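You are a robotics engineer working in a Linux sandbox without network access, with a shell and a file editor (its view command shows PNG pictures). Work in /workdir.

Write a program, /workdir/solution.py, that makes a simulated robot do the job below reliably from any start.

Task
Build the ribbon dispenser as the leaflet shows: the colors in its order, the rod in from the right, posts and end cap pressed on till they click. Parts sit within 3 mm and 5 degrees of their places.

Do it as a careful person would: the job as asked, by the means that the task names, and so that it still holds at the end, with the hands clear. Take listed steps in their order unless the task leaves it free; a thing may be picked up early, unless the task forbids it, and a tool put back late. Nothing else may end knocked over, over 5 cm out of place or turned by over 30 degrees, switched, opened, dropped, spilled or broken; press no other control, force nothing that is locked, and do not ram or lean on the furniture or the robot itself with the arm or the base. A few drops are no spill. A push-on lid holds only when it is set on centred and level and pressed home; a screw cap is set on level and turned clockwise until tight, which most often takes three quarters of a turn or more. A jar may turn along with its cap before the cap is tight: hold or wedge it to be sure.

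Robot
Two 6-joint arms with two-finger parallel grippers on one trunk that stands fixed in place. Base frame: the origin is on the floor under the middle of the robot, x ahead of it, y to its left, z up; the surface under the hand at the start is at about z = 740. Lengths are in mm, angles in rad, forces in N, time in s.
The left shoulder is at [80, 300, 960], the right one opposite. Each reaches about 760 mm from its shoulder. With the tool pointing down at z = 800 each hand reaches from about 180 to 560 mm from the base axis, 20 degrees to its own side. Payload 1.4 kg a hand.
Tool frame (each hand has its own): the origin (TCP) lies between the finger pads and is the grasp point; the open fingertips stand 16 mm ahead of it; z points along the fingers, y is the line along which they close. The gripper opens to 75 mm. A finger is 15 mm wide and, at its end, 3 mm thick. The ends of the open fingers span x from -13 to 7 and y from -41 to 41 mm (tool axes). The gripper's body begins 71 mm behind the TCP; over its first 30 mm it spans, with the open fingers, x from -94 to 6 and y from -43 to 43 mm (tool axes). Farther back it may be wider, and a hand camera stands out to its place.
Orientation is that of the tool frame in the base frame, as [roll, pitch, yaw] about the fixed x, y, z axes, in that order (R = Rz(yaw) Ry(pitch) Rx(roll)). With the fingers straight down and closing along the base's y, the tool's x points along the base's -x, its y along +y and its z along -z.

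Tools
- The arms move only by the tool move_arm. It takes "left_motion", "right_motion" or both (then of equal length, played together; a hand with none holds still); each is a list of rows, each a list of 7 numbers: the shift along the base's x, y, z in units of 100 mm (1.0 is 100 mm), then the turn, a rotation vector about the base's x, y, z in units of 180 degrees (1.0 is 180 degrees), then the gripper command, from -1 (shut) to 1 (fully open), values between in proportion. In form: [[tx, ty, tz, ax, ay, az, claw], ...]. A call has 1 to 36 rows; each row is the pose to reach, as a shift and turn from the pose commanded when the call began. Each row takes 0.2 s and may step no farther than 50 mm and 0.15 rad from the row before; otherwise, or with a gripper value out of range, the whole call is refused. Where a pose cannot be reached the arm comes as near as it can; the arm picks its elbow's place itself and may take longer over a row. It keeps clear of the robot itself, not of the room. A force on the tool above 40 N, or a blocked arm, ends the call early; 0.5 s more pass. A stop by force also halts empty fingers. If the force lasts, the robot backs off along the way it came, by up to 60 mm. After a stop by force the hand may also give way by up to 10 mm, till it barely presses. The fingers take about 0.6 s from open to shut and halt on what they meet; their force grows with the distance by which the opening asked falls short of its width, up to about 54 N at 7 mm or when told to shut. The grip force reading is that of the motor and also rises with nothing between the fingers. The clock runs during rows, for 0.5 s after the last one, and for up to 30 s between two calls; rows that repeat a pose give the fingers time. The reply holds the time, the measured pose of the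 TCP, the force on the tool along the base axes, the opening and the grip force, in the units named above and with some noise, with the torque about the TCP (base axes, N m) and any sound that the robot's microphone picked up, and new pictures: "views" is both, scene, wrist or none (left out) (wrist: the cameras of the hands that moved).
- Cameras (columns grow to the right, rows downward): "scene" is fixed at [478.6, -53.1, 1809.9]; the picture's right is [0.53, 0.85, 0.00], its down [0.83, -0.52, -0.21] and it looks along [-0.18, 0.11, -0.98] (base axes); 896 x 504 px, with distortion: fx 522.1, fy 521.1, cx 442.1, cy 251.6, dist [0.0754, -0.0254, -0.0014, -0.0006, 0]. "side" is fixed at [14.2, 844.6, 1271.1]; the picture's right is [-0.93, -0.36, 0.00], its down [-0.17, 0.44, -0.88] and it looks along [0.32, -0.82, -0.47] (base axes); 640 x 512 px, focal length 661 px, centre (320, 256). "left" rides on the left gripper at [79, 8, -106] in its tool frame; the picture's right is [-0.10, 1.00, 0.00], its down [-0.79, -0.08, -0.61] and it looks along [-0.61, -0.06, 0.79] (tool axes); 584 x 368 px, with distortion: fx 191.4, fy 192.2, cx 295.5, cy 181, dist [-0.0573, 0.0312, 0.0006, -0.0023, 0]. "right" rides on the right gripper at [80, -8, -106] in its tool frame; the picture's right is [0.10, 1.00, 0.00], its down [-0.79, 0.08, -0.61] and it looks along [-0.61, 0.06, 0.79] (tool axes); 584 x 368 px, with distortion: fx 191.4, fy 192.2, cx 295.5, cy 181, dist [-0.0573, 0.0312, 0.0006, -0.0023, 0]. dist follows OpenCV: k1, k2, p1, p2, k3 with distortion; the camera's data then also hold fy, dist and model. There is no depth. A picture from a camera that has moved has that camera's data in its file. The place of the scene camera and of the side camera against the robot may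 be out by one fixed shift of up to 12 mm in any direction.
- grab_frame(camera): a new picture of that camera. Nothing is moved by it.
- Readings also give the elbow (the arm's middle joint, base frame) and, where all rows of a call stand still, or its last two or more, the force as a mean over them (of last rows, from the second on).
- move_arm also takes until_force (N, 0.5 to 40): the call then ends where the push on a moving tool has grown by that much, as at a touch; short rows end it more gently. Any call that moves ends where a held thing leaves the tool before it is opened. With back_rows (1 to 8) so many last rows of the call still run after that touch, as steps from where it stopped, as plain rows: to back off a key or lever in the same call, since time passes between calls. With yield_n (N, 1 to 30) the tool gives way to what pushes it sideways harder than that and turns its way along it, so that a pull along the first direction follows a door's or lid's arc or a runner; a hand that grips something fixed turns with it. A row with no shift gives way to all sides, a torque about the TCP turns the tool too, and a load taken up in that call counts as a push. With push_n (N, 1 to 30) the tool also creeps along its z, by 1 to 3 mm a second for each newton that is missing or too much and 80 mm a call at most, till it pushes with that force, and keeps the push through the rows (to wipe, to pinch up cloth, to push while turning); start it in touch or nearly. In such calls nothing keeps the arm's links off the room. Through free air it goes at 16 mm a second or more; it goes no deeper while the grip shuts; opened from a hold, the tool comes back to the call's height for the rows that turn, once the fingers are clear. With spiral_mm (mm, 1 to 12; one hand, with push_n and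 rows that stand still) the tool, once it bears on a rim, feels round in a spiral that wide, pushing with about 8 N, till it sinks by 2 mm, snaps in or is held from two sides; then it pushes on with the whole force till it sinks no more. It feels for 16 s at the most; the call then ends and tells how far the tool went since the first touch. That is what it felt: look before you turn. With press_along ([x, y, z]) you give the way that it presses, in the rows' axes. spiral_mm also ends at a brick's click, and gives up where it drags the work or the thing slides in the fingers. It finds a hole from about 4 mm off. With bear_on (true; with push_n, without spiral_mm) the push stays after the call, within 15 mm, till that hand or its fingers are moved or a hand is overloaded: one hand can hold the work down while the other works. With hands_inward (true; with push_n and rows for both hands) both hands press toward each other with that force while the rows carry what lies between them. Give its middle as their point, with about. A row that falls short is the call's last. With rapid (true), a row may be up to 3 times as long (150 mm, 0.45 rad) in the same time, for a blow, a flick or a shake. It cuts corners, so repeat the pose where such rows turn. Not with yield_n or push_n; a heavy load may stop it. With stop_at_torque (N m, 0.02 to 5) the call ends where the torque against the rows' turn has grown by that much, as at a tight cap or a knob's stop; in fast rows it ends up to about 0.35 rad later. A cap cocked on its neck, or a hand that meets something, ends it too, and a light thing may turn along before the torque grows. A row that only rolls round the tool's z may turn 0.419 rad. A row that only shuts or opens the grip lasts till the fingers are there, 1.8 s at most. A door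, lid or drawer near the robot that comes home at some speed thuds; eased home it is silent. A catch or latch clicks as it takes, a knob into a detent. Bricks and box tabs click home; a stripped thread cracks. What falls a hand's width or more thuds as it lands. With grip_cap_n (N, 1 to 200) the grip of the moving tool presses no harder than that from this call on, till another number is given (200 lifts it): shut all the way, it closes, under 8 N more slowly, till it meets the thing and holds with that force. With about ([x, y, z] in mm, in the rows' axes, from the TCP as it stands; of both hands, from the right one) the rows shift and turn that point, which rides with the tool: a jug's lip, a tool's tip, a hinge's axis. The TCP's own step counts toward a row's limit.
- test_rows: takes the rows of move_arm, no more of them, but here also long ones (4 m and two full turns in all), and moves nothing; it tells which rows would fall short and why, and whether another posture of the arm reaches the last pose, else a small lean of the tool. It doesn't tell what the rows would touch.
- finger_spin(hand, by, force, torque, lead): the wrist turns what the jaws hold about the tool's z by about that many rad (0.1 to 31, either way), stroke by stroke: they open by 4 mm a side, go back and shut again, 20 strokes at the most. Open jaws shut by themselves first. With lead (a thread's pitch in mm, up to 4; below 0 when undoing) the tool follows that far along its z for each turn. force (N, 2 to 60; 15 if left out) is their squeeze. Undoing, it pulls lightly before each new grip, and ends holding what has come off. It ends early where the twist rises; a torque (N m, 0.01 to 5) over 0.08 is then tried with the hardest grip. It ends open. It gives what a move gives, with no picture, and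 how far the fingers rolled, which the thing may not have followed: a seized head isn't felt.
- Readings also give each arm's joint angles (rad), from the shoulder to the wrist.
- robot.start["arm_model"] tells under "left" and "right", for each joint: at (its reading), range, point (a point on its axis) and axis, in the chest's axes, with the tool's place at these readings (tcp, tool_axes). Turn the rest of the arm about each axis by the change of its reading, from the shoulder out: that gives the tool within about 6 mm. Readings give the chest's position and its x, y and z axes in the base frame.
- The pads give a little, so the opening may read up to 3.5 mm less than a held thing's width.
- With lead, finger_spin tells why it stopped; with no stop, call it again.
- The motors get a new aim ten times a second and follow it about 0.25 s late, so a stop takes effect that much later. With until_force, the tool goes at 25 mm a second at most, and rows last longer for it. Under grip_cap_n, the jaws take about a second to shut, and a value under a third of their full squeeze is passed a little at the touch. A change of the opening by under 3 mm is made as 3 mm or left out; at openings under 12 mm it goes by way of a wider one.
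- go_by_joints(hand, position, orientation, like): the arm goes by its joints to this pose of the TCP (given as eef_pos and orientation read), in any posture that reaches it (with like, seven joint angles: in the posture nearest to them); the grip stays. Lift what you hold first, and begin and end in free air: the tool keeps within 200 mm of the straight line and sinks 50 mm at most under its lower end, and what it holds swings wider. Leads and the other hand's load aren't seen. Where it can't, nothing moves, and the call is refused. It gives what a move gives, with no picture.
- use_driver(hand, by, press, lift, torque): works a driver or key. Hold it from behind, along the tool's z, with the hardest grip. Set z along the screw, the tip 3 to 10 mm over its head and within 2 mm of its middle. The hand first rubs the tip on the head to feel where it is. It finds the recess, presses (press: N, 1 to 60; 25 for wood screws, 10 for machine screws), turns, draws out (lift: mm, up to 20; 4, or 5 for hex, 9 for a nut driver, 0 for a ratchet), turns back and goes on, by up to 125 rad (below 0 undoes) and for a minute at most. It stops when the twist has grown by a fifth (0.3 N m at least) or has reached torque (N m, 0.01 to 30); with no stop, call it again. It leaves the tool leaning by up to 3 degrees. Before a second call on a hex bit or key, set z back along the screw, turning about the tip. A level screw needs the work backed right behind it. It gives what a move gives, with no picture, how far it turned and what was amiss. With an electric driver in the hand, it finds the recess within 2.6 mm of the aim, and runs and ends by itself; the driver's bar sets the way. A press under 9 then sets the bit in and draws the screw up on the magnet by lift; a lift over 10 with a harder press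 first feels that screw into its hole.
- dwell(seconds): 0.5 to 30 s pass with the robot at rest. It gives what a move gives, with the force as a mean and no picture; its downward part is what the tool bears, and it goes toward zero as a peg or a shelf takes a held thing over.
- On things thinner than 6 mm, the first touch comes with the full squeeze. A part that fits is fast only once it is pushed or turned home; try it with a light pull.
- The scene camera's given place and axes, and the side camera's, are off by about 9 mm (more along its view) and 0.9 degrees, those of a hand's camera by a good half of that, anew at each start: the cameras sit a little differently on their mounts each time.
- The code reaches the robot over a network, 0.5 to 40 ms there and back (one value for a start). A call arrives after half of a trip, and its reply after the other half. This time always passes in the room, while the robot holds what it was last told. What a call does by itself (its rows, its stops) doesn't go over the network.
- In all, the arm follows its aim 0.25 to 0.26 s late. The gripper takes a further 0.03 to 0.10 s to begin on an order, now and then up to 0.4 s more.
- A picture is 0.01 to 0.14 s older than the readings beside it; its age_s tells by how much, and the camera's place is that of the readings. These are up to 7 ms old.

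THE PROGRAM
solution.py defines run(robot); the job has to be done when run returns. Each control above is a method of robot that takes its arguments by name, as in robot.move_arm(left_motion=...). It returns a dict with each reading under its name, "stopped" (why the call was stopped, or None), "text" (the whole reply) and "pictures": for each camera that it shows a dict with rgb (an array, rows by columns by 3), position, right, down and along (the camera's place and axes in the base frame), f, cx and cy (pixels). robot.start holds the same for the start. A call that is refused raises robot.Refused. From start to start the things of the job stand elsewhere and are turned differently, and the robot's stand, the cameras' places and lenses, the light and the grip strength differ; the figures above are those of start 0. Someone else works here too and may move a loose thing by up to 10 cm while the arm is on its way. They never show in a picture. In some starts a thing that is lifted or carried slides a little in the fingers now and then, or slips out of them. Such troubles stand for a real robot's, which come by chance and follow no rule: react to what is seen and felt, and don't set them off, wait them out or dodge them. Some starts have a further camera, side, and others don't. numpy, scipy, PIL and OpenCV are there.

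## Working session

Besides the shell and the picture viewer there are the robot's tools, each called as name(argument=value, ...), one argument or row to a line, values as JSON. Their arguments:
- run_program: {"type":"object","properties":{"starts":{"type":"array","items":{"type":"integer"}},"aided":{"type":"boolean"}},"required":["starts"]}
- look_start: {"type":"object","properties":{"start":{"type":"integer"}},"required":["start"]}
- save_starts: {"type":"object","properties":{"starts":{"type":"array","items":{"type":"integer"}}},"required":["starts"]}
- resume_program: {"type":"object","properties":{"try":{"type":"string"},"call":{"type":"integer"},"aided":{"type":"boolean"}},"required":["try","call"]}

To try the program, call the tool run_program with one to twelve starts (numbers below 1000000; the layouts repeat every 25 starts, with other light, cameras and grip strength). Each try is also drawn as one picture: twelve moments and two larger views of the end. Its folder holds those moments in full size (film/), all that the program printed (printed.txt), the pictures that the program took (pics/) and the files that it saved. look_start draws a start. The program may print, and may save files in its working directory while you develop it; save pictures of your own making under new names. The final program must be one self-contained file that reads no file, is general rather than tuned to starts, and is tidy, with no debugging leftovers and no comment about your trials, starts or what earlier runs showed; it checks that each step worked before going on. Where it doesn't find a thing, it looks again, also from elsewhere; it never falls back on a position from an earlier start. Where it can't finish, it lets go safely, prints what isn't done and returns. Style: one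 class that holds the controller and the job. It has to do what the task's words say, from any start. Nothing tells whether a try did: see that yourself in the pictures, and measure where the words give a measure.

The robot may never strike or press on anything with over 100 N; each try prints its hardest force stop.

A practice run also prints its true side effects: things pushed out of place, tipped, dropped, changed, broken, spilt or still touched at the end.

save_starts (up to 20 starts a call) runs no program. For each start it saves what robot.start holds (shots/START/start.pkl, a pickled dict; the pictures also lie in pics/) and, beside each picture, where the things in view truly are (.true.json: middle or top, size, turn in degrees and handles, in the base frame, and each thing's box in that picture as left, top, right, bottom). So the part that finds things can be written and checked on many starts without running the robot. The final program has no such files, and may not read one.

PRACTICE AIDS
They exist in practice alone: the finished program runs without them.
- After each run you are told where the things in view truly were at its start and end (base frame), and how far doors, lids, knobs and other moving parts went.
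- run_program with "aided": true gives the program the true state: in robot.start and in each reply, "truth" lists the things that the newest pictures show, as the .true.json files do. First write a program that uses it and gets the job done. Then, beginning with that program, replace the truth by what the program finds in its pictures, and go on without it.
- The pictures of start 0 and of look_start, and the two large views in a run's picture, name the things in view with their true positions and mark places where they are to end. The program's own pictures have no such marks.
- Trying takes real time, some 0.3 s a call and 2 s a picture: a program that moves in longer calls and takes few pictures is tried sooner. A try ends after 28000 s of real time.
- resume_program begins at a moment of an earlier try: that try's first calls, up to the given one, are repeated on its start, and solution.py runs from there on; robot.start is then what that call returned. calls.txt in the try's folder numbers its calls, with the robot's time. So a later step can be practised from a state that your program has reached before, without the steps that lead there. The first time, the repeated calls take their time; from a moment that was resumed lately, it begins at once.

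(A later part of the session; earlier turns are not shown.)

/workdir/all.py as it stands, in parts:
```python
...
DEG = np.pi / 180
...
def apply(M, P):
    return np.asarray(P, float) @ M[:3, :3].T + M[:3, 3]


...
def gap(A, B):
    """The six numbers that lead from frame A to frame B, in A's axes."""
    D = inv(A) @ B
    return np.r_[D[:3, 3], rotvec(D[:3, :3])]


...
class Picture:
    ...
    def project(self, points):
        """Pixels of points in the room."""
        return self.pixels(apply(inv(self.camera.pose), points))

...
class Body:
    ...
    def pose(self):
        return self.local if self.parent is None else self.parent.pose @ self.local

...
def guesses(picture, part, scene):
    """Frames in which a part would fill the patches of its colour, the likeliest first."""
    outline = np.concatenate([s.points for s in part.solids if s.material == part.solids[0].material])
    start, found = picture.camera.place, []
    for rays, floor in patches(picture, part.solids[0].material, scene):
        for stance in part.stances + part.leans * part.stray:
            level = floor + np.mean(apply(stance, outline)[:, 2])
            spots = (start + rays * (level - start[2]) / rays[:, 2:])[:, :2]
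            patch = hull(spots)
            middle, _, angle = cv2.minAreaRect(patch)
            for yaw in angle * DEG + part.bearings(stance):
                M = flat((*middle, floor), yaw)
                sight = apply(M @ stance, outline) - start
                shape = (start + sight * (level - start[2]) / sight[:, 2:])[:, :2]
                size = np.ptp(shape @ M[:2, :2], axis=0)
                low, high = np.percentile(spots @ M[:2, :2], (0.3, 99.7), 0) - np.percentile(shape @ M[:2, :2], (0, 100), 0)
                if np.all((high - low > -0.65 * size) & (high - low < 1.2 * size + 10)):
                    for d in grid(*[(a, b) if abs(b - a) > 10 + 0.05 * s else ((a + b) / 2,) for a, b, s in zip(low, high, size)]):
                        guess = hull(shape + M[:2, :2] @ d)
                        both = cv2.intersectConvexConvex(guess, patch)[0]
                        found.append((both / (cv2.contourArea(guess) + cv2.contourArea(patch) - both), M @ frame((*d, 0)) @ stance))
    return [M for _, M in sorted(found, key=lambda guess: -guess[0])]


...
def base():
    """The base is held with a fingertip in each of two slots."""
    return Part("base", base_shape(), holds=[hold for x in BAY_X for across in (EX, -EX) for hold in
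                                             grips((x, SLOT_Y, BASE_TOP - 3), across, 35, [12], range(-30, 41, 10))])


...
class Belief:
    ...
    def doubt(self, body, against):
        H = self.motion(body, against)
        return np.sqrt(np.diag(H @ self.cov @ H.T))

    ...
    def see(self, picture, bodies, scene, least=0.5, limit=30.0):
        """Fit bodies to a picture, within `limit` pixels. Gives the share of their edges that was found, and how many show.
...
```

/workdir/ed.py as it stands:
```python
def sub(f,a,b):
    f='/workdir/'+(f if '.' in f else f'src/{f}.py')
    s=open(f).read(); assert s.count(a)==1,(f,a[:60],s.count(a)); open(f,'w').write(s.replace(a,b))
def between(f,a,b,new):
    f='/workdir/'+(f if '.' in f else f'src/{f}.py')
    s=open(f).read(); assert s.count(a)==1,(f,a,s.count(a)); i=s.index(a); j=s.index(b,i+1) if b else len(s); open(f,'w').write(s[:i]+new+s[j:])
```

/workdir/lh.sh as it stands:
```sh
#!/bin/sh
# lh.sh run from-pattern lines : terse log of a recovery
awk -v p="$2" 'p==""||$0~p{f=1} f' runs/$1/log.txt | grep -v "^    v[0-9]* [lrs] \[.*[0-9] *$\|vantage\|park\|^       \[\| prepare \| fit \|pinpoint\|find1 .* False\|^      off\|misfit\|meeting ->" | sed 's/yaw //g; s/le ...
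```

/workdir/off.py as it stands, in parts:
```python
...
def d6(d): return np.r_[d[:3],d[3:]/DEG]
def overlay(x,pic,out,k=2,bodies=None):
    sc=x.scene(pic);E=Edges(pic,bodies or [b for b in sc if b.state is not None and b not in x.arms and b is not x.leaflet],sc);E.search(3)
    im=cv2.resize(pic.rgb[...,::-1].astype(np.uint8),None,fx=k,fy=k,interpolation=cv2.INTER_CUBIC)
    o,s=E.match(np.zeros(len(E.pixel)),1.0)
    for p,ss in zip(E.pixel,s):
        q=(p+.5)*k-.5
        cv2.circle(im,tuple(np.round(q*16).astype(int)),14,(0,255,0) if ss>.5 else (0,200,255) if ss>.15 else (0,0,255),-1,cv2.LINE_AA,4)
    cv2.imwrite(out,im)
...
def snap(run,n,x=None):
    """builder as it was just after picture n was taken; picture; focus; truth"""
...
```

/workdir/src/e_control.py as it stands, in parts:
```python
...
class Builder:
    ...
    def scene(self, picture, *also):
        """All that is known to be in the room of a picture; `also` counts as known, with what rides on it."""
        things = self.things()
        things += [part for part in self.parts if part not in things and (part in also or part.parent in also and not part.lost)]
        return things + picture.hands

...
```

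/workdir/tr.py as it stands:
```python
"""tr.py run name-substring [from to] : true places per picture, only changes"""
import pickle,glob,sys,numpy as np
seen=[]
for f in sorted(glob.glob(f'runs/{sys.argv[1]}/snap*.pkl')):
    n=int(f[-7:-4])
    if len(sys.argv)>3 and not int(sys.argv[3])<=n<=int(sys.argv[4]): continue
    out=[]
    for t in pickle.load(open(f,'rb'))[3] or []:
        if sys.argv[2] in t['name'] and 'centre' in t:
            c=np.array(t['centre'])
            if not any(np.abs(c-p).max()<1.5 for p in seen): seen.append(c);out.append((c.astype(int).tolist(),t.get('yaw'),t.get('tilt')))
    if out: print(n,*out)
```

run_program(
  starts=[1,8,16,18,23,4],
  aided=true,
)

```text
start 1: the program ran to its end; ended at 414 s after 208 calls; force stops 0; side effects: none; picture: runs/032_start1/film.png
truly, at the start (base frame, mm): dispenser base middle [548.0, -12.0, 758.0], turned -163.0 degrees; white divider middle [446.0, 401.0, 779.0], turned -91.0 degrees; white divider middle [445.0, 355.0, 779.0], turned -91.0 degrees; white divider middle [444.0, 309.0, 779.0], turned -91.0 degrees; white divider middle [443.0, 263.0, 779.0], turned -91.0 degrees; white divider middle [443.0, 217.0, 779.0], turned -91.0 degrees; pink ribbon spool middle [559.0, 275.0, 776.0], turned -1.0 degrees; green ribbon spool middle [558.0, 211.0, 776.0], turned -1.0 degrees; yellow ribbon spool middle [562.0, 403.0, 776.0], turned -1.0 degrees; purple ribbon spool middle [561.0, 339.0, 776.0], turned -1.0 degrees; spool rod middle [626.0, -281.0, 764.0], turned -174.0 degrees; dark guide bar middle [561.0, -287.0, 760.0], turned -84.0 degrees; rod end cap middle [493.0, -369.0, 759.0], turned 6.0 degrees; brass guide post middle [446.0, -214.0, 756.0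], turned -104.0 degrees; brass guide post middle [473.0, -289.0, 756.0], turned -121.0 degrees; rod board middle [556.0, -288.0, 752.0], turned -84.0 degrees
truly, at the end (base frame, mm): dispenser base middle [470.0, 7.0, 758.0], turned -90.0 degrees; white divider middle [446.0, 401.0, 779.0], turned -91.0 degrees; white divider middle [445.0, 355.0, 779.0], turned -91.0 degrees; white divider middle [444.0, 309.0, 779.0], turned -91.0 degrees; white divider middle [443.0, 263.0, 779.0], turned -91.0 degrees; white divider middle [608.0, -81.0, 743.0], turned -17.0 degrees; pink ribbon spool middle [559.0, 275.0, 776.0], turned -1.0 degrees; green ribbon spool middle [558.0, 211.0, 776.0], turned -1.0 degrees; yellow ribbon spool middle [562.0, 403.0, 776.0], turned -1.0 degrees; purple ribbon spool middle [560.0, 339.0, 776.0], turned -1.0 degrees; spool rod middle [626.0, -281.0, 764.0], turned -174.0 degrees; dark guide bar middle [561.0, -287.0, 760.0], turned -84.0 degrees; rod end cap middle [493.0, -369.0, 759.0], turned 6.0 degrees; brass guide post middle [446.0, -214.0, 756.0], turned -104.0 degrees; brass guide post middle [473.0, -289.0, 756.0], turned -121.0 degrees; rod board middle [556.0, -288.0, 752.0], turned -84.0 degrees
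 part.leans * part.stray:
                                 ~~~~~~~~~~~^~~~~~~~~~~~
TypeError: can't multiply sequence by non-int of type 'numpy.bool'

start 8: the program ran to its end; ended at 284 s after 165 calls; force stops 0; side effects: none; picture: runs/032_start8/film.png
truly, at the start (base frame, mm): dispenser base middle [360.0, 51.0, 758.0], turned 89.0 degrees; white divider middle [291.0, 472.0, 779.0], turned -85.0 degrees; white divider middle [296.0, 426.0, 779.0], turned -85.0 degrees; white divider middle [300.0, 380.0, 779.0], turned -85.0 degrees; white divider middle [304.0, 334.0, 779.0], turned -85.0 degrees; white divider middle [309.0, 289.0, 779.0], turned -85.0 degrees; pink ribbon spool middle [419.0, 359.0, 776.0], turned 5.0 degrees; green ribbon spool middle [425.0, 296.0, 776.0], turned 5.0 degrees; yellow ribbon spool middle [406.0, 487.0, 776.0], turned 5.0 degrees; purple ribbon spool middle [412.0, 423.0, 776.0], turned 5.0 degrees; spool rod middle [479.0, -227.0, 764.0], turned 177.0 degrees; dark guide bar middle [414.0, -222.0, 760.0], turned -93.0 degrees; rod end cap middle [334.0, -293.0, 759.0], turned -3.0 degrees; brass guide post middle [310.0, -131.0, 756.0], turned -23.0 degrees; brass guide post middle [327.0, -238.0, 756.0], turned -147.0 degrees; spool board middle [355.0, 386.0, 750.0], turned -85.0 degrees
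truly, at the end (base frame, mm): dispenser base middle [395.0, 53.0, 758.0], turned -88.0 degrees; white divider middle [291.0, 472.0, 779.0], turned -85.0 degrees; white divider middle [296.0, 426.0, 779.0], turned -85.0 degrees; white divider middle [300.0, 381.0, 779.0], turned -85.0 degrees; white divider middle [304.0, 335.0, 779.0], turned -85.0 degrees; white divider middle [561.0, -193.0, 747.0], turned 15.0 degrees; pink ribbon spool middle [418.0, 360.0, 776.0], turned 5.0 degrees; green ribbon spool middle [424.0, 296.0, 776.0], turned 5.0 degrees; yellow ribbon spool middle [406.0, 487.0, 776.0], turned 5.0 degrees; purple ribbon spool middle [412.0, 423.0, 776.0], turned 5.0 degrees; spool rod middle [479.0, -227.0, 764.0], turned 177.0 degrees; dark guide bar middle [414.0, -222.0, 760.0], turned -93.0 degrees; rod end cap middle [334.0, -293.0, 759.0], turned -3.0 degrees; brass guide post middle [311.0, -130.0, 756.0], turned 48.0 degrees; brass guide post middle [327.0, -239.0, 756.0], turned -66.0 degrees; rod board middle [409.0, -222.0, 752.0], turned -93.0 degrees
 part.leans * part.stray:
                                 ~~~~~~~~~~~^~~~~~~~~~~~
TypeError: can't multiply sequence by non-int of type 'numpy.bool'

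start 16: the program ran to its end; ended at 629 s after 289 calls; force stops 0; side effects: none; picture: runs/032_start16/film.png
truly, at the start (base frame, mm): dispenser base middle [355.0, -37.0, 758.0], turned 67.0 degrees; white divider middle [335.0, 377.0, 779.0], turned -97.0 degrees; white divider middle [330.0, 331.0, 779.0], turned -97.0 degrees; white divider middle [325.0, 285.0, 779.0], turned -97.0 degrees; white divider middle [319.0, 239.0, 779.0], turned -97.0 degrees; white divider middle [314.0, 194.0, 779.0], turned -97.0 degrees; pink ribbon spool middle [436.0, 240.0, 776.0], turned -7.0 degrees; green ribbon spool middle [429.0, 176.0, 776.0], turned -7.0 degrees; yellow ribbon spool middle [451.0, 367.0, 776.0], turned -7.0 degrees; purple ribbon spool middle [443.0, 304.0, 776.0], turned -7.0 degrees; spool rod middle [482.0, -331.0, 764.0], turned 173.0 degrees; dark guide bar middle [418.0, -322.0, 760.0], turned -97.0 degrees; rod end cap middle [333.0, -387.0, 759.0], turned -7.0 degrees; brass guide post middle [353.0, -233.0, 763.0], turned 83.0 degrees; brass guide post middle [346.0, -269.0, 756.0], turned 125.0 degrees; spool board middle [379.0, 279.0, 750.0], turned -97.0 degrees
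truly, at the end (base frame, mm): dispenser base middle [377.0, -5.0, 758.0], turned -88.0 degrees; white divider middle [399.0, -89.0, 785.0], turned 92.0 degrees; white divider middle [398.0, -47.0, 785.0], turned -88.0 degrees; white divider middle [397.0, -5.0, 785.0], turned -88.0 degrees; white divider middle [396.0, 37.0, 785.0], turned -88.0 degrees; white divider middle [394.0, 77.0, 785.0], turned 92.0 degrees; pink ribbon spool middle [437.0, 243.0, 776.0], turned -6.0 degrees; green ribbon spool middle [429.0, 179.0, 776.0], turned -6.0 degrees; yellow ribbon spool middle [451.0, 370.0, 776.0], turned -6.0 degrees; purple ribbon spool middle [446.0, 306.0, 776.0], turned 174.0 degrees; spool rod middle [482.0, -331.0, 764.0], turned 173.0 degrees; dark guide bar middle [418.0, -322.0, 760.0], turned -97.0 degrees; rod end cap middle [333.0, -387.0, 759.0], turned -7.0 degrees; brass guide post middle [353.0, -233.0, 763.0], turned 83.0 degrees; brass guide post middle [346.0, -269.0, 756.0], turned 125.0 degrees; rod board middle [413.0, -321.0, 752.0], turned -97.0 degrees
The dispenser is built.

start 18: the program ran to its end; ended at 515 s after 221 calls; force stops 0; side effects: none; picture: runs/032_start18/film.png
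truly, at the start (base frame, mm): dispenser base middle [470.0, 27.0, 758.0], turned -127.0 degrees; white divider middle [348.0, 429.0, 779.0], turned -91.0 degrees; white divider middle [347.0, 383.0, 779.0], turned -91.0 degrees; white divider middle [346.0, 337.0, 779.0], turned -91.0 degrees; white divider middle [345.0, 291.0, 779.0], turned -91.0 degrees; white divider middle [345.0, 245.0, 779.0], turned -91.0 degrees; pink ribbon spool middle [462.0, 303.0, 776.0], turned -1.0 degrees; green ribbon spool middle [460.0, 239.0, 776.0], turned -1.0 degrees; yellow ribbon spool middle [464.0, 431.0, 776.0], turned -1.0 degrees; purple ribbon spool middle [463.0, 367.0, 776.0], turned -1.0 degrees; spool rod middle [517.0, -287.0, 764.0], turned -169.0 degrees; dark guide bar middle [452.0, -298.0, 760.0], turned -79.0 degrees; rod end cap middle [392.0, -386.0, 759.0], turned 11.0 degrees; brass guide post middle [356.0, -252.0, 756.0], turned -33.0 degrees; brass guide post middle [370.0, -316.0, 756.0], turned -11.0 degrees; rod board middle [447.0, -299.0, 752.0], turned -79.0 degrees
truly, at the end (base frame, mm): dispenser base middle [404.0, 7.0, 758.0], turned -90.0 degrees; white divider middle [629.0, -253.0, 743.0], turned 86.0 degrees; white divider middle [410.0, 267.0, 772.0], turned -48.0 degrees; white divider middle [425.0, 6.0, 785.0], turned -91.0 degrees; white divider middle [425.0, 49.0, 785.0], turned -91.0 degrees; white divider middle [425.0, 91.0, 785.0], turned -90.0 degrees; pink ribbon spool middle [464.0, 303.0, 776.0], turned 179.0 degrees; green ribbon spool middle [463.0, 239.0, 776.0], turned 179.0 degrees; yellow ribbon spool middle [464.0, 431.0, 776.0], turned -1.0 degrees; purple ribbon spool middle [463.0, 367.0, 776.0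], turned -1.0 degrees; spool rod middle [517.0, -287.0, 764.0], turned -169.0 degrees; dark guide bar middle [452.0, -298.0, 760.0], turned -79.0 degrees; rod end cap middle [392.0, -386.0, 759.0], turned 11.0 degrees; brass guide post middle [356.0, -252.0, 756.0], turned -33.0 degrees; brass guide post middle [370.0, -316.0, 756.0], turned -11.0 degrees; rod board middle [447.0, -299.0, 752.0], turned -79.0 degrees
GAVE UP divider no hand can take the divider
 part.leans * part.stray:
                                 ~~~~~~~~~~~^~~~~~~~~~~~
TypeError: can't multiply sequence by non-int of type 'numpy.bool'

start 23: the program ran to its end; ended at 688 s after 300 calls; force stops 0; side effects: none; picture: runs/032_start23/film.png
truly, at the start (base frame, mm): dispenser base middle [401.0, 89.0, 758.0], turned -100.0 degrees; white divider middle [235.0, 471.0, 779.0], turned -79.0 degrees; white divider middle [243.0, 426.0, 779.0], turned -79.0 degrees; white divider middle [252.0, 380.0, 779.0], turned -79.0 degrees; white divider middle [261.0, 335.0, 779.0], turned -79.0 degrees; white divider middle [269.0, 290.0, 779.0], turned -79.0 degrees; pink ribbon spool middle [372.0, 371.0, 776.0], turned 11.0 degrees; green ribbon spool middle [384.0, 308.0, 776.0], turned 11.0 degrees; yellow ribbon spool middle [348.0, 496.0, 776.0], turned 11.0 degrees; purple ribbon spool middle [360.0, 433.0, 776.0], turned 11.0 degrees; spool rod middle [434.0, -232.0, 764.0], turned -156.0 degrees; dark guide bar middle [374.0, -257.0, 760.0], turned -66.0 degrees; rod end cap middle [334.0, -356.0, 759.0], turned 24.0 degrees; brass guide post middle [241.0, -189.0, 756.0], turned -20.0 degrees; brass guide post middle [240.0, -244.0, 756.0], turned 167.0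 degrees; rod board middle [369.0, -259.0, 752.0], turned -66.0 degrees
truly, at the end (base frame, mm): dispenser base middle [389.0, 41.0, 758.0], turned -90.0 degrees; white divider middle [409.0, -43.0, 785.0], turned -90.0 degrees; white divider middle [409.0, -1.0, 785.0], turned 90.0 degrees; white divider middle [408.0, 41.0, 785.0], turned -90.0 degrees; white divider middle [408.0, 83.0, 785.0], turned 90.0 degrees; white divider middle [409.0, 124.0, 785.0], turned -90.0 degrees; pink ribbon spool middle [372.0, 370.0, 776.0], turned 11.0 degrees; green ribbon spool middle [384.0, 307.0, 776.0], turned 11.0 degrees; yellow ribbon spool middle [348.0, 496.0, 776.0], turned 11.0 degrees; purple ribbon spool middle [360.0, 433.0, 776.0], turned 11.0 degrees; spool rod middle [434.0, -232.0, 764.0], turned -156.0 degrees; dark guide bar middle [374.0, -257.0, 760.0], turned -66.0 degrees; rod end cap middle [334.0, -356.0, 759.0], turned 24.0 degrees; brass guide post middle [241.0, -189.0, 756.0], turned -20.0 degrees; brass guide post middle [240.0, -244.0, 756.0], turned 167.0 degrees; spool board middle [306.0, 390.0, 750.0], turned -79.0 degrees
The dispenser is built.

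start 4: the program ran to its end; ended at 1456 s after 551 calls; force stops 0; side effects: none; picture: runs/032_start4/film.png
truly, at the start (base frame, mm): dispenser base middle [495.0, 178.0, 758.0], turned 101.0 degrees; white divider middle [363.0, 549.0, 779.0], turned -87.0 degrees; white divider middle [365.0, 503.0, 779.0], turned -87.0 degrees; white divider middle [367.0, 457.0, 779.0], turned -87.0 degrees; white divider middle [370.0, 411.0, 779.0], turned -87.0 degrees; white divider middle [372.0, 365.0, 779.0], turned -87.0 degrees; pink ribbon spool middle [485.0, 431.0, 776.0], turned 3.0 degrees; green ribbon spool middle [488.0, 367.0, 776.0], turned 3.0 degrees; yellow ribbon spool middle [478.0, 559.0, 776.0], turned 3.0 degrees; purple ribbon spool middle [482.0, 495.0, 776.0], turned 3.0 degrees; spool rod middle [521.0, -125.0, 764.0], turned -161.0 degrees; dark guide bar middle [459.0, -145.0, 760.0], turned -71.0 degrees; rod end cap middle [412.0, -241.0, 759.0], turned 19.0 degrees; brass guide post middle [381.0, -80.0, 756.0], turned -52.0 degrees; brass guide post middle [387.0, -147.0, 756.0], turned 155.0 degrees; rod board middle [454.0, -147.0, 752.0], turned -71.0 degrees
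truly, at the end (base frame, mm): dispenser base middle [380.0, 111.0, 758.0], turned -92.0 degrees; white divider middle [397.0, 27.0, 785.0], turned -92.0 degrees; white divider middle [399.0, 68.0, 785.0], turned -92.0 degrees; white divider middle [400.0, 109.0, 785.0], turned -92.0 degrees; white divider middle [402.0, 152.0, 785.0], turned 87.0 degrees; white divider middle [403.0, 195.0, 785.0], turned -92.0 degrees; pink ribbon spool middle [485.0, 431.0, 776.0], turned 3.0 degrees; green ribbon spool middle [488.0, 367.0, 776.0], turned 3.0 degrees; yellow ribbon spool middle [478.0, 559.0, 776.0], turned 3.0 degrees; purple ribbon spool middle [482.0, 495.0, 776.0], turned 3.0 degrees; spool rod middle [521.0, -125.0, 764.0], turned -161.0 degrees; dark guide bar middle [459.0, -145.0, 760.0], turned -71.0 degrees; rod end cap middle [412.0, -241.0, 759.0], turned 19.0 degrees; brass guide post middle [381.0, -80.0, 756.0], turned -52.0 degrees; brass guide post middle [387.0, -147.0, 756.0], turned 155.0 degrees; spool board middle [422.0, 460.0, 750.0], turned -87.0 degrees
The dispenser is built.
```

```bash
cd /workdir && python3 - <<'E'
from ed import *
sub('c_wfind','part.stances + part.leans * part.stray:','part.stances + (part.leans if part.stray else []):')
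E
for s in 1 8; do echo == $s; ./lh.sh 032_start$s "INJECT|thud" 400 | grep -v "shut\|^ take\| take \|HALT inj" | cut -c1-100 | head -24; done; echo == 18;  ./lh.sh 032_start18 "INJECT|thud" 400 | grep -v "shut\| take \|HALT inj" | cut -c1-100 | head -40; python3 tr.py 032_start1 divider | tr '\n' ' '; python3 tr.py 032_start8 divider | tr '\n' ' '
```

```text
== 1
INJECTED at [488. 90. 847.] row 11 width 0.0
 v13 find1 True [486 72 777.7] 3.9s [256, 254, 251] []
 v16 find3 True [487 71 775.7] 12.8s [1351, 1349, 1347] [12, 90]
 plan -> (left <-14 0 -18|180 -90 0> 70 None None) 6.9s
HALT the fingers did not close on the
 v20 find3 True [486 73. 775.5] 14.0s [1316, 1312, 1311] [12, 90]
 plan -> (left <-13 0 -18|0 90 0> 70 None None) 1.3s
87 232s hand_over left
 ! 98 left hand out of reach, approached as far as the arm can: row 12 (row 12: the arm would meet t
HALT a pose was out of reach
104 265s insert right <484 90 802|0 39 0>
HALT the does not find its way in
160 330s insert right <486 91 800|-1 33 0>
HALT the jams short of its seat
193 369s put_aright
194 371s set_down right <628 -68 796|109 0 -24> <637 -72 782|4 -151 -32> True
CRASH ~~~~~~~~~~~~^^
 File "solution.py", line 2333, in assemble
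 self.attempt(self.fit, seat)
 ~~~~~~~~~~~~^^^^^^^^^^^^^^^^
 File "solution.py", line 2528, in attempt
 try: return _attempt(s,step,*a,**k)
 ~~~~~~~~^^^^^^^^^^^^^^^
 File "solution.py", line 2461, in attempt
== 8
INJECTED at [413. 140. 844.] row 10 width 0.0
 v11 find1 True [416 125 776.5] 3.7s [199, 198, 194] []
 v14 find3 True [416. 125. 775.5] 14.3s [848, 845, 841] [12, 90]
 plan -> (left <-11 0 6|180 -90 0> 70 None None) 1.9s
81 165s hand_over left
98 200s insert right <406 133 805|2 40 0>
HALT the is caught on its way in
122 228s insert right <411 134 796|1 33 0>
HALT the is caught on its way in
138 244s insert right <414 134 794|1 34 0>
HALT the jams short of its seat
152 262s put_aright
153 263s set_down right <574 -206 791|60 30 -24> <583 -208 774|-31 -155 -8> True
CRASH ~~~~~~~~~~~~^^
 File "solution.py", line 2333, in assemble
 self.attempt(self.fit, seat)
 ~~~~~~~~~~~~^^^^^^^^^^^^^^^^
 File "solution.py", line 2528, in attempt
 try: return _attempt(s,step,*a,**k)
 ~~~~~~~~^^^^^^^^^^^^^^^
 File "solution.py", line 2461, in attempt
 return super().attempt(step,*a,**k)
 ~~~~~~~~~~~~~~~^^^^^^^^^^^^^
 File "solution.py", line 2313, in attempt
== 18
INJECTED at [425. 81. 844.] row 12 width 0.0
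 v10 find1 True [424 88 797.1] 3.3s [48, 0, -3] []
 v13 find3 True [425 90 784.4] 11.9s [431, 430, 429] [12, 90]
 plan -> (left <0 0 21|-90 0 0> 6 <424 89 806|0 0 0> None) 0.1s
61 152s insert left <424 89 806|0 0 0>
 plan -> (left <0 0 21|90 0 0> 6 <424 47 806|0 0 0> None) 0.0s
 ! 72 heard: thud
INJECTED at [424. 125. 893.] row 9 width 0.0
 v19 find1 True [409 152 743.1] 2.9s [40, 33, 28] []
 v22 find3 True [409 151 742.7] 10.8s [85, 83, 79] [12, 90]
 plan -> (left <-14 0 6|180 -90 0> 70 None None) 2.0s
94 239s hand_over left
109 267s insert right <419 47 802|0 30 0>
 plan -> (left <0 -1 20|90 10 0> 6 <422 5 805|0 10 0> None) 0.1s
134 306s insert left <422 5 805|0 10 0>
 plan -> (left <0 -1 20|90 10 0> 6 <421 -36 805|0 10 0> None) 0.1s
 truth pink ribbon spool [464, 303, 776] 179 90
 truth green ribbon spool [463, 239, 776] 179 90
INJECTED at [457. 218. 903.] row 8 width 0.0
 v46 find1 True [407 266 771.9] 3.1s [269, 265, 261] []
 v49 find3 True [408. 266 772. ] 12.6s [1131, 1129, 1127] [12, 90]
 plan -> (left <0 -3 20|90 20 0> 6 <419 -78 805|0 20 0> None) 0.0s
INJECTED at [417. -90. 891.] row 17 width 0.0
 v51 find1 True [568 -32 743.2] 2.5s [12, 8, 4] []
 truth dispenser leaflet [785, 6, 873] -98 0
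 v54 find3 True [569 -32 742.6] 8.8s [80, 75, 71] [12, 90]
 plan -> (right <-12 0 -25|180 -120 0> 70 None None) 1.0s
198 462s hand_over right
199 462s put_aright
200 464s set_down right <621 -266 790|-99 0 24> <634 -254 768|80 59 -25> True
HALT the was held awkwardly
205 473s calibrate
CRASH ~~~~~~~~~~~~^^
 File "solution.py", line 2333, in assemble
 self.attempt(self.fit, seat)
 ~~~~~~~~~~~~^^^^^^^^^^^^^^^^
 File "solution.py", line 2528, in attempt
 try: return _attempt(s,step,*a,**k)
 ~~~~~~~~^^^^^^^^^^^^^^^
 File "solution.py", line 2461, in attempt
1 ([446, 401, 779], -91.0, 0) ([445, 355, 779], -91.0, 0) ([444, 309, 779], -91.0, 0) ([443, 263, 779], -91.0, 0) ([443, 217, 779], -91.0, 0) 13 ([487, 72, 776], -96.0, 90) 22 ([484, 74, 790], 148.0, 90) 23 ([369, -123, 920], -32.0, 18) 26 ([488, 89, 820], -89.0, 0) 27 ([487, 95, 814], -90.0, 2) 29 ([487, 91, 802], -90.0, 4) 31 ([489, 93, 806], -91.0, 4) 33 ([489, 93, 801], -90.0, 5) 35 ([490, 91, 793], -91.0, 7) 37 ([488, 92, 799], -90.0, 8) 39 ([492, 94, 822], -91.0, 9) 40 ([488, 90, 812], -91.0, 9) 48 ([488, 91, 793], -90.0, 9) 50 ([634, -69, 793], 20.0, 48) 51 ([608, -81, 743], -17.0, 90) 1 ([291, 472, 779], -85.0, 0) ([296, 426, 779], -85.0, 0) ([300, 380, 779], -85.0, 0) ([304, 334, 779], -85.0, 0) ([309, 289, 779], -85.0, 0) 11 ([413, 128, 776], -91.0, 90) 16 ([411, 129, 790], 132.0, 91) 17 ([387, 110, 876], -98.0, 141) 21 ([411, 135, 822], -88.0, 180) 22 ([406, 139, 808], -88.0, 174) 24 ([408, 138, 800], -88.0, 174) 26 ([412, 137, 802], -89.0, 174) 28 ([413, 138, 800], -89.0, 173) 30 ([413, 138, 814], -89.0, 173) 35 ([417, 141, 811], -89.0, 175) 36 ([418, 138, 800], -89.0, 174) 38 ([415, 138, 795], -89.0, 177) 40 ([580, -204, 787], -30.0, 153) 41 ([561, -193, 747], 15.0, 94) 
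```

```bash
cd /workdir && rm -f tmp/a.png; awk '/hand_over/{f=1} f' runs/032_start1/log.txt | grep -v vantage | cut -c1-180 | sed 's/; the commanded.*//' | head -44; python3 - <<'E'
from off import *
def cr(run,n,P):
    x,p,*_=snap(run,n);im=cv2.imread(f'runs/{run}/v{n:03d}.jpg');c=(p.project(np.array(P,float))*2).astype(int);c=np.clip(c,(190,150),np.array(im.shape[1::-1])-(190,150))
    return im[c[1]-150:c[1]+150,c[0]-190:c[0]+190]
a=[cr('032_start8',n,(416,125,776)) for n in (12,13,14,15)]
b=[cr('032_start1',n,(488,90,790)) for n in (26,27,28,29)]
cv2.imwrite('tmp/a.png',np.vstack([np.hstack(a),np.hstack(b)]))
E
```

```text
87 232s hand_over left divider
87 232s park right
    v22 l [divi] base8 spoo9 divi6 divi6 
  meeting -> (4.8 <368 -125 918|yaw -29 lean 173 side -17> <0 -6 18|yaw 90 lean 40 side 0> 6) 0.5s
    v23 l [divi] rod 8 base9 rod7 divi7 divi7 bar9 
    v24 r [divi] base9 spoo8 rod 9 gree8 pink8 purp7 divi9 yell6 rod10 bar10 
    v25 r [divi] base9 spoo9 rod 9 gree9 divi8 pink8 purp7 yell6 rod10 bar10 
    shut 5.3 54.2
   ! 98 left hand out of reach, approached as far as the arm can: row 12 (row 12: the arm would meet the robot's body; short by 8.0 mm and 0.0 rad)
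HALT a pose was out of reach
101 256s fit divider
101 256s park left
    v26 r [base,divi] base10 spoo9 rod 9 gree8 pink8 purp8 yell8 divi8 divi8 rod10 divi9 bar9 divi8 
104 265s insert right divider <484 90 802|yaw 0 lean 39 side 0>
      off 35.5 [2.3 2.  0. ] F [-1.1 -1.6  0. ]
    v27 r [base,divi] base10 spoo9 rod 9 gree8 pink8 purp8 yell8 divi9 rod10 divi9 divi9 bar8 
    v28 l [base,divi] spoo9 base7 base7 rod 8 purp8 pink7 gree7 divi9 divi3 divi3 divi3 divi3 yell8 divi9 
    v29 r [base,divi] base9 spoo9 rod 9 gree8 pink8 purp8 yell8 divi8 rod10 divi9 bar9 divi10 
    v30 l [base,divi] spoo9 base7 base7 rod 8 purp8 pink8 gree7 divi9 divi4 divi5 divi4 divi4 yell8 divi9 
      off 18.1 [ 0.1 -0.   0. ] F [-0.2 -0.2 -0.1]
      off 9.6 [-0.9  0.1  0. ] F [-0.2  0.1  4.6]
    v31 r [base,divi] base9 spoo9 rod 9 gree8 pink8 purp7 yell7 divi8 rod10 divi8 bar9 divi9 
    v32 l [base,divi] spoo9 base7 base7 rod 8 purp8 pink8 gree7 divi9 divi4 divi4 divi4 divi4 yell8 divi10 
      off 22.5 [-2.   1.3  0. ] F [-0.4 -1.2  0.5]
      off 18.5 [-1.9  0.8  0. ] F [-1.5 -1.2 -0.1]
      off 9.6 [-0.5 -1.   0. ] F [-0.7  0.1  6.3]
    v33 r [base,divi] base9 spoo9 rod 9 gree8 pink8 purp8 yell8 divi8 rod10 divi9 bar9 divi8 
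    v34 l [base,divi] spoo9 base6 base6 rod 8 purp8 pink8 gree7 divi9 divi5 divi5 divi5 divi5 yell8 divi9 
      off 17.8 [-2.2  0.4  0. ] F [-0.2  0.8 -0.5]
      off 17.7 [-1.4  0.2  0. ] F [-1.1 -1.5  1. ]
      off 8.9 [-0.3  0.1  0. ] F [-0.6 -1.   4.5]
      off 15.1 [-1.1  0.3  0. ] F [-2.  -1.4 -0.3]
      off 8.7 [-0.7  0.6  0. ] F [0.3 0.9 6.8]
    v35 r [base,divi] base9 spoo9 rod 9 gree8 pink8 purp7 yell8 divi8 rod10 divi9 bar9 
    v36 l [base,divi] spoo9 base7 base7 rod 8 purp8 pink8 gree8 divi9 divi3 divi4 divi3 divi4 yell8 divi10 
      off 9.5 [-0.1  0.5  0. ] F [-0.5  1.1  0.8]
      off 9.6 [-0.2  0.6  0. ] F [ 1.6  2.5 -0.5]
      off 8.2 [-0.4  1.3  0. ] F [0.  1.5 6.1]
      off 16.1 [-1.6  0.1  0. ] F [-1.8  0.1 -0.6]
      off 8.2 [-0.4  1.2  0. ] F [1.1 1.  3.9]
      off 16.8 [-0.8  1.3  0. ] F [-1.3 -0.5 -0.1]
      off 7.7 [0.5 0.1 0. ] F [-0.4  0.4  4.6]
      off 9.8 [ 0.2 -1.1  0. ] F [0.2 0.9 0.4]
      off 7.6 [ 0.2 -1.1  0. ] F [ 0.1 -0.3  5.7]
```

View /workdir/tmp/a.png

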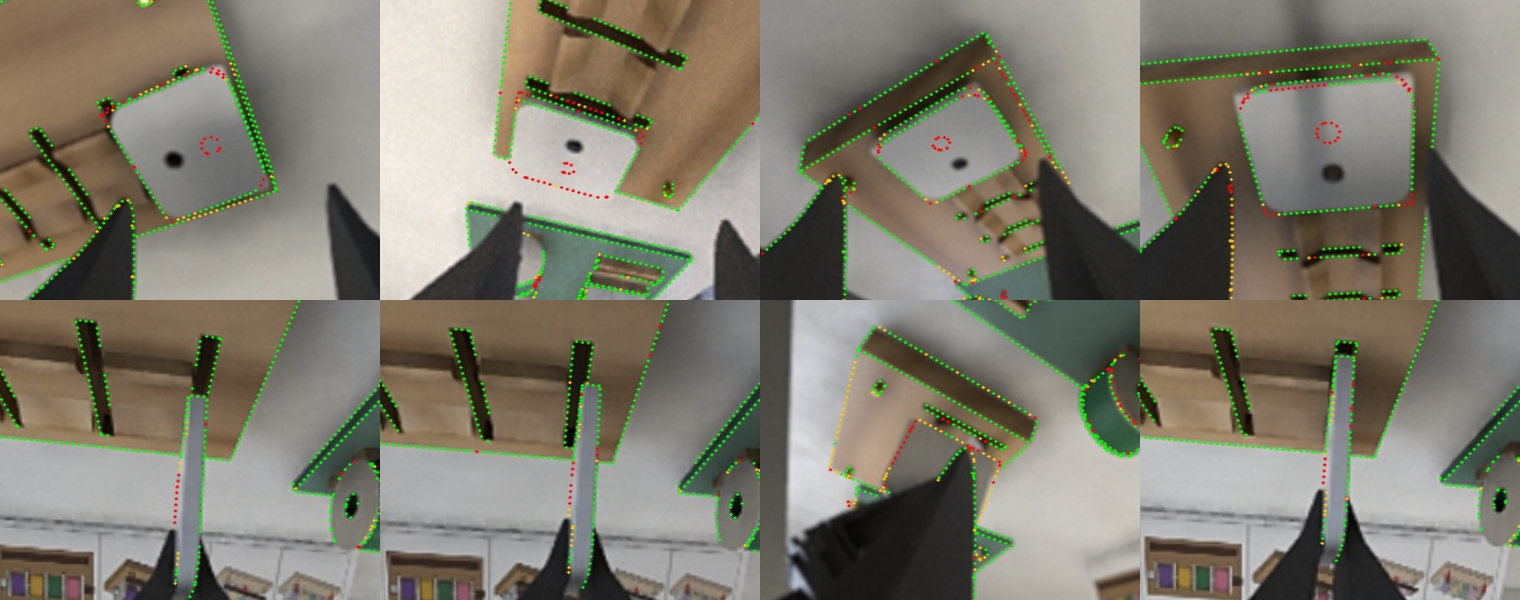

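```bash
cd /workdir && cat > t46.py <<'E'
from off import *
run=sys.argv[1];first=None
for n in range(int(sys.argv[2]),int(sys.argv[3])):
    x,p,focus,truth=snap(run,n);a=[a for a in x.arms if a.held]
    if not a: continue
    a=a[0];d=a.held
    if first is None or first[0]!=a.name: first=(a.name,d.local)
    T=[t for t in truth or [] if d.name.split()[-1] in t['name'] and np.linalg.norm(np.array(t['centre'])-d.place)<25]
    b=[t for t in truth or [] if 'base' in t['name']]
    s=f'{n} {p.camera.name[0]} inhand {d6(gap(first[1],d.local)).round(1)} z {(d.pose[:3,2]/DEG)[:2].round(1)}'
    if T: s+=f" true tilt {T[0]['tilt']} dpos {(np.array(T[0]['centre'])-d.place-(np.array(b[0]['centre'])-x.base.place-(0,0,18) if b else 0)).round(0)}"
    print(s,'doubt',d6(x.belief.doubt(d,a)).round(1))
E
python3 t46.py 032_start1 22 42; python3 -c "
from off import *
x,p,f,t=snap('032_start1',27);print([u for u in t if 'divider' in u['name']][-1])"
```

```text
22 l inhand [0. 0. 0. 0. 0. 0.] z [ -8.1 -56.7] true tilt 90 dpos [-0. -0. -1.] doubt [1.1 0.4 1.1 0.5 1.5 0.5]
23 l inhand [ 0.1 -0.   0.8 -0.1 -0.3  0. ] z [13.9 11.1] true tilt 18 dpos [2. 0. 2.] doubt [0.5 0.2 0.4 0.3 0.4 0.3]
24 r inhand [ 0.1 -0.1  0.6 -0.1 -0.2 -0. ] z [13.7 11.1] true tilt 18 dpos [ 3.  1. -1.] doubt [0.5 0.2 0.4 0.3 0.4 0.3]
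25 r inhand [ 0.5 -0.1  0.8 -0.1  0.3  0.2] z [14.6 11. ] true tilt 18 dpos [ 0. -0. -2.] doubt [0.3 0.2 0.3 0.3 0.3 0.3]
26 r inhand [0. 0. 0. 0. 0. 0.] z [0.3 0.3] true tilt 0 dpos [ 0. -1. -1.] doubt [0.3 2.4 2.3 2.5 0.5 0.5]
27 r inhand [ 0.1  1.2 -0.5  2.8 -0.1  0.6] z [-0.3 -0.3] true tilt 2 dpos [-2.  1. -1.] doubt [0.3 1.5 1.4 2.1 0.4 0.5]
28 l inhand [ 0.1  1.  -0.1  3.9  0.   0.9] z [-1.4 -0.4] true tilt 2 dpos [-2.  0. -1.] doubt [0.2 1.1 1.  1.8 0.2 0.3]
29 r inhand [ 0.1  1.  -0.1  3.9  0.   0.9] z [-0.2  0.2] true tilt 4 dpos [-2. -0. -1.] doubt [0.3 1.5 1.4 2.1 0.4 0.4]
30 l inhand [0.2 0.6 0.4 4.8 0.1 1.1] z [-1.1  0.1] true tilt 4 dpos [-2.  0. -1.] doubt [0.2 1.1 1.  1.9 0.2 0.3]
31 r inhand [0.2 0.6 0.4 4.8 0.1 1.1] z [-0.2 -0.4] true tilt 4 dpos [-2. -0. -1.] doubt [0.2 1.5 1.4 2.1 0.4 0.4]
32 l inhand [0.2 0.2 0.8 5.3 0.2 1.1] z [-0.7 -0.4] true tilt 4 dpos [-2.  0. -2.] doubt [0.2 1.2 1.1 1.9 0.2 0.3]
33 r inhand [0.2 0.2 0.8 5.3 0.2 1.1] z [-0.1 -0.2] true tilt 5 dpos [-1.  0. -2.] doubt [0.2 1.6 1.5 2.1 0.4 0.4]
34 l inhand [ 0.3 -0.2  1.1  5.9  0.2  1.1] z [-0.6 -0.3] true tilt 5 dpos [-1. -0. -2.] doubt [0.2 1.2 1.1 1.9 0.2 0.3]
35 r inhand [ 0.3 -0.2  1.1  5.9  0.2  1.1] z [ 0.  -0.2] true tilt 7 dpos [-1. -1. -2.] doubt [0.2 1.6 1.5 2.1 0.4 0.4]
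36 l inhand [ 0.4 -0.9  0.7  5.6  0.1  1.2] z [ 0.2 -0.1] true tilt 7 dpos [-1. -0. -2.] doubt [0.2 1.5 1.1 1.8 0.2 0.3]
37 r inhand [ 0.4 -0.9  0.7  5.6  0.1  1.2] z [0.5 0.6] true tilt 8 dpos [-1.  1. -1.] doubt [0.2 1.8 1.5 2.1 0.4 0.4]
38 l inhand [ 0.4 -1.   1.9  6.   0.2  1.2] z [0.1 0.4] true tilt 8 dpos [-1.  0. -2.] doubt [0.2 1.2 1.1 1.8 0.2 0.3]
39 r inhand [ 0.4 -1.   1.9  6.   0.2  1.2] z [-0.6 -0.6] true tilt 9 dpos [-0.  0. -4.] doubt [0.2 1.2 1.1 1.8 0.2 0.3]
40 r inhand [ 0.4 -1.4  2.3  6.3  0.3  1.2] z [0.1 0.2] true tilt 9 dpos [-2.  0. -2.] doubt [0.2 1.5 1.4 2.  0.4 0.4]
41 l inhand [ 0.4 -1.5  2.4  6.1  0.4  1.1] z [0.3 0.1] true tilt 9 dpos [-1.  0. -3.] doubt [0.2 1.1 1.  1.7 0.2 0.3]
{'name': 'white divider', 'centre': [487.0, 95.0, 814.0], 'size': [6.0, 70.0, 62.0], 'yaw': -90.0, 'tilt': 2, 'foot_top_z': [782.0, 847.0]}
```

```bash
cd /workdir && rm -f tmp/a.png; cat > t47.py <<'E'
from off import *
ims=[]
for run,n in (('032_start1',26),('032_start8',21),('031_start3',19)):
    x,p,focus,truth=snap(run,n);a=[a for a in x.arms if a.held][0];d=a.held;L=d.local
    sc=x.scene(p)
    for b in sorted(x.parts,key=lambda b:not b.level):
        if b is not d: x.belief.see(p,[b],sc,.65)
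    for stage in (0,1):
        if stage: print(x.belief.see(p,[d],sc),d6(gap(L,d.local)))
        overlay(x,p,'tmp/b.png',6,[d]);im=cv2.imread('tmp/b.png');c=(p.project(apply(d.pose,(0,0,0)))*6).astype(int)
        ims.append(im[max(c[1]-560,0):,c[0]-110:c[0]+110][:800])
cv2.imwrite('tmp/a.png',np.hstack(ims))
E
python3 t47.py
```

```text
(np.float64(0.7971351594414074), np.float64(54.95628598526865)) [ 0.15  1.2  -0.47  2.72 -0.1   0.64]
(np.float64(0.6240554467757299), np.float64(50.43191711611591)) [-0.1   0.11  0.19  0.03 -0.    0.39]
(np.float64(0.8586745185248604), np.float64(65.23412197478949)) [-0.21  0.29  1.25  0.12  0.19  0.57]
```

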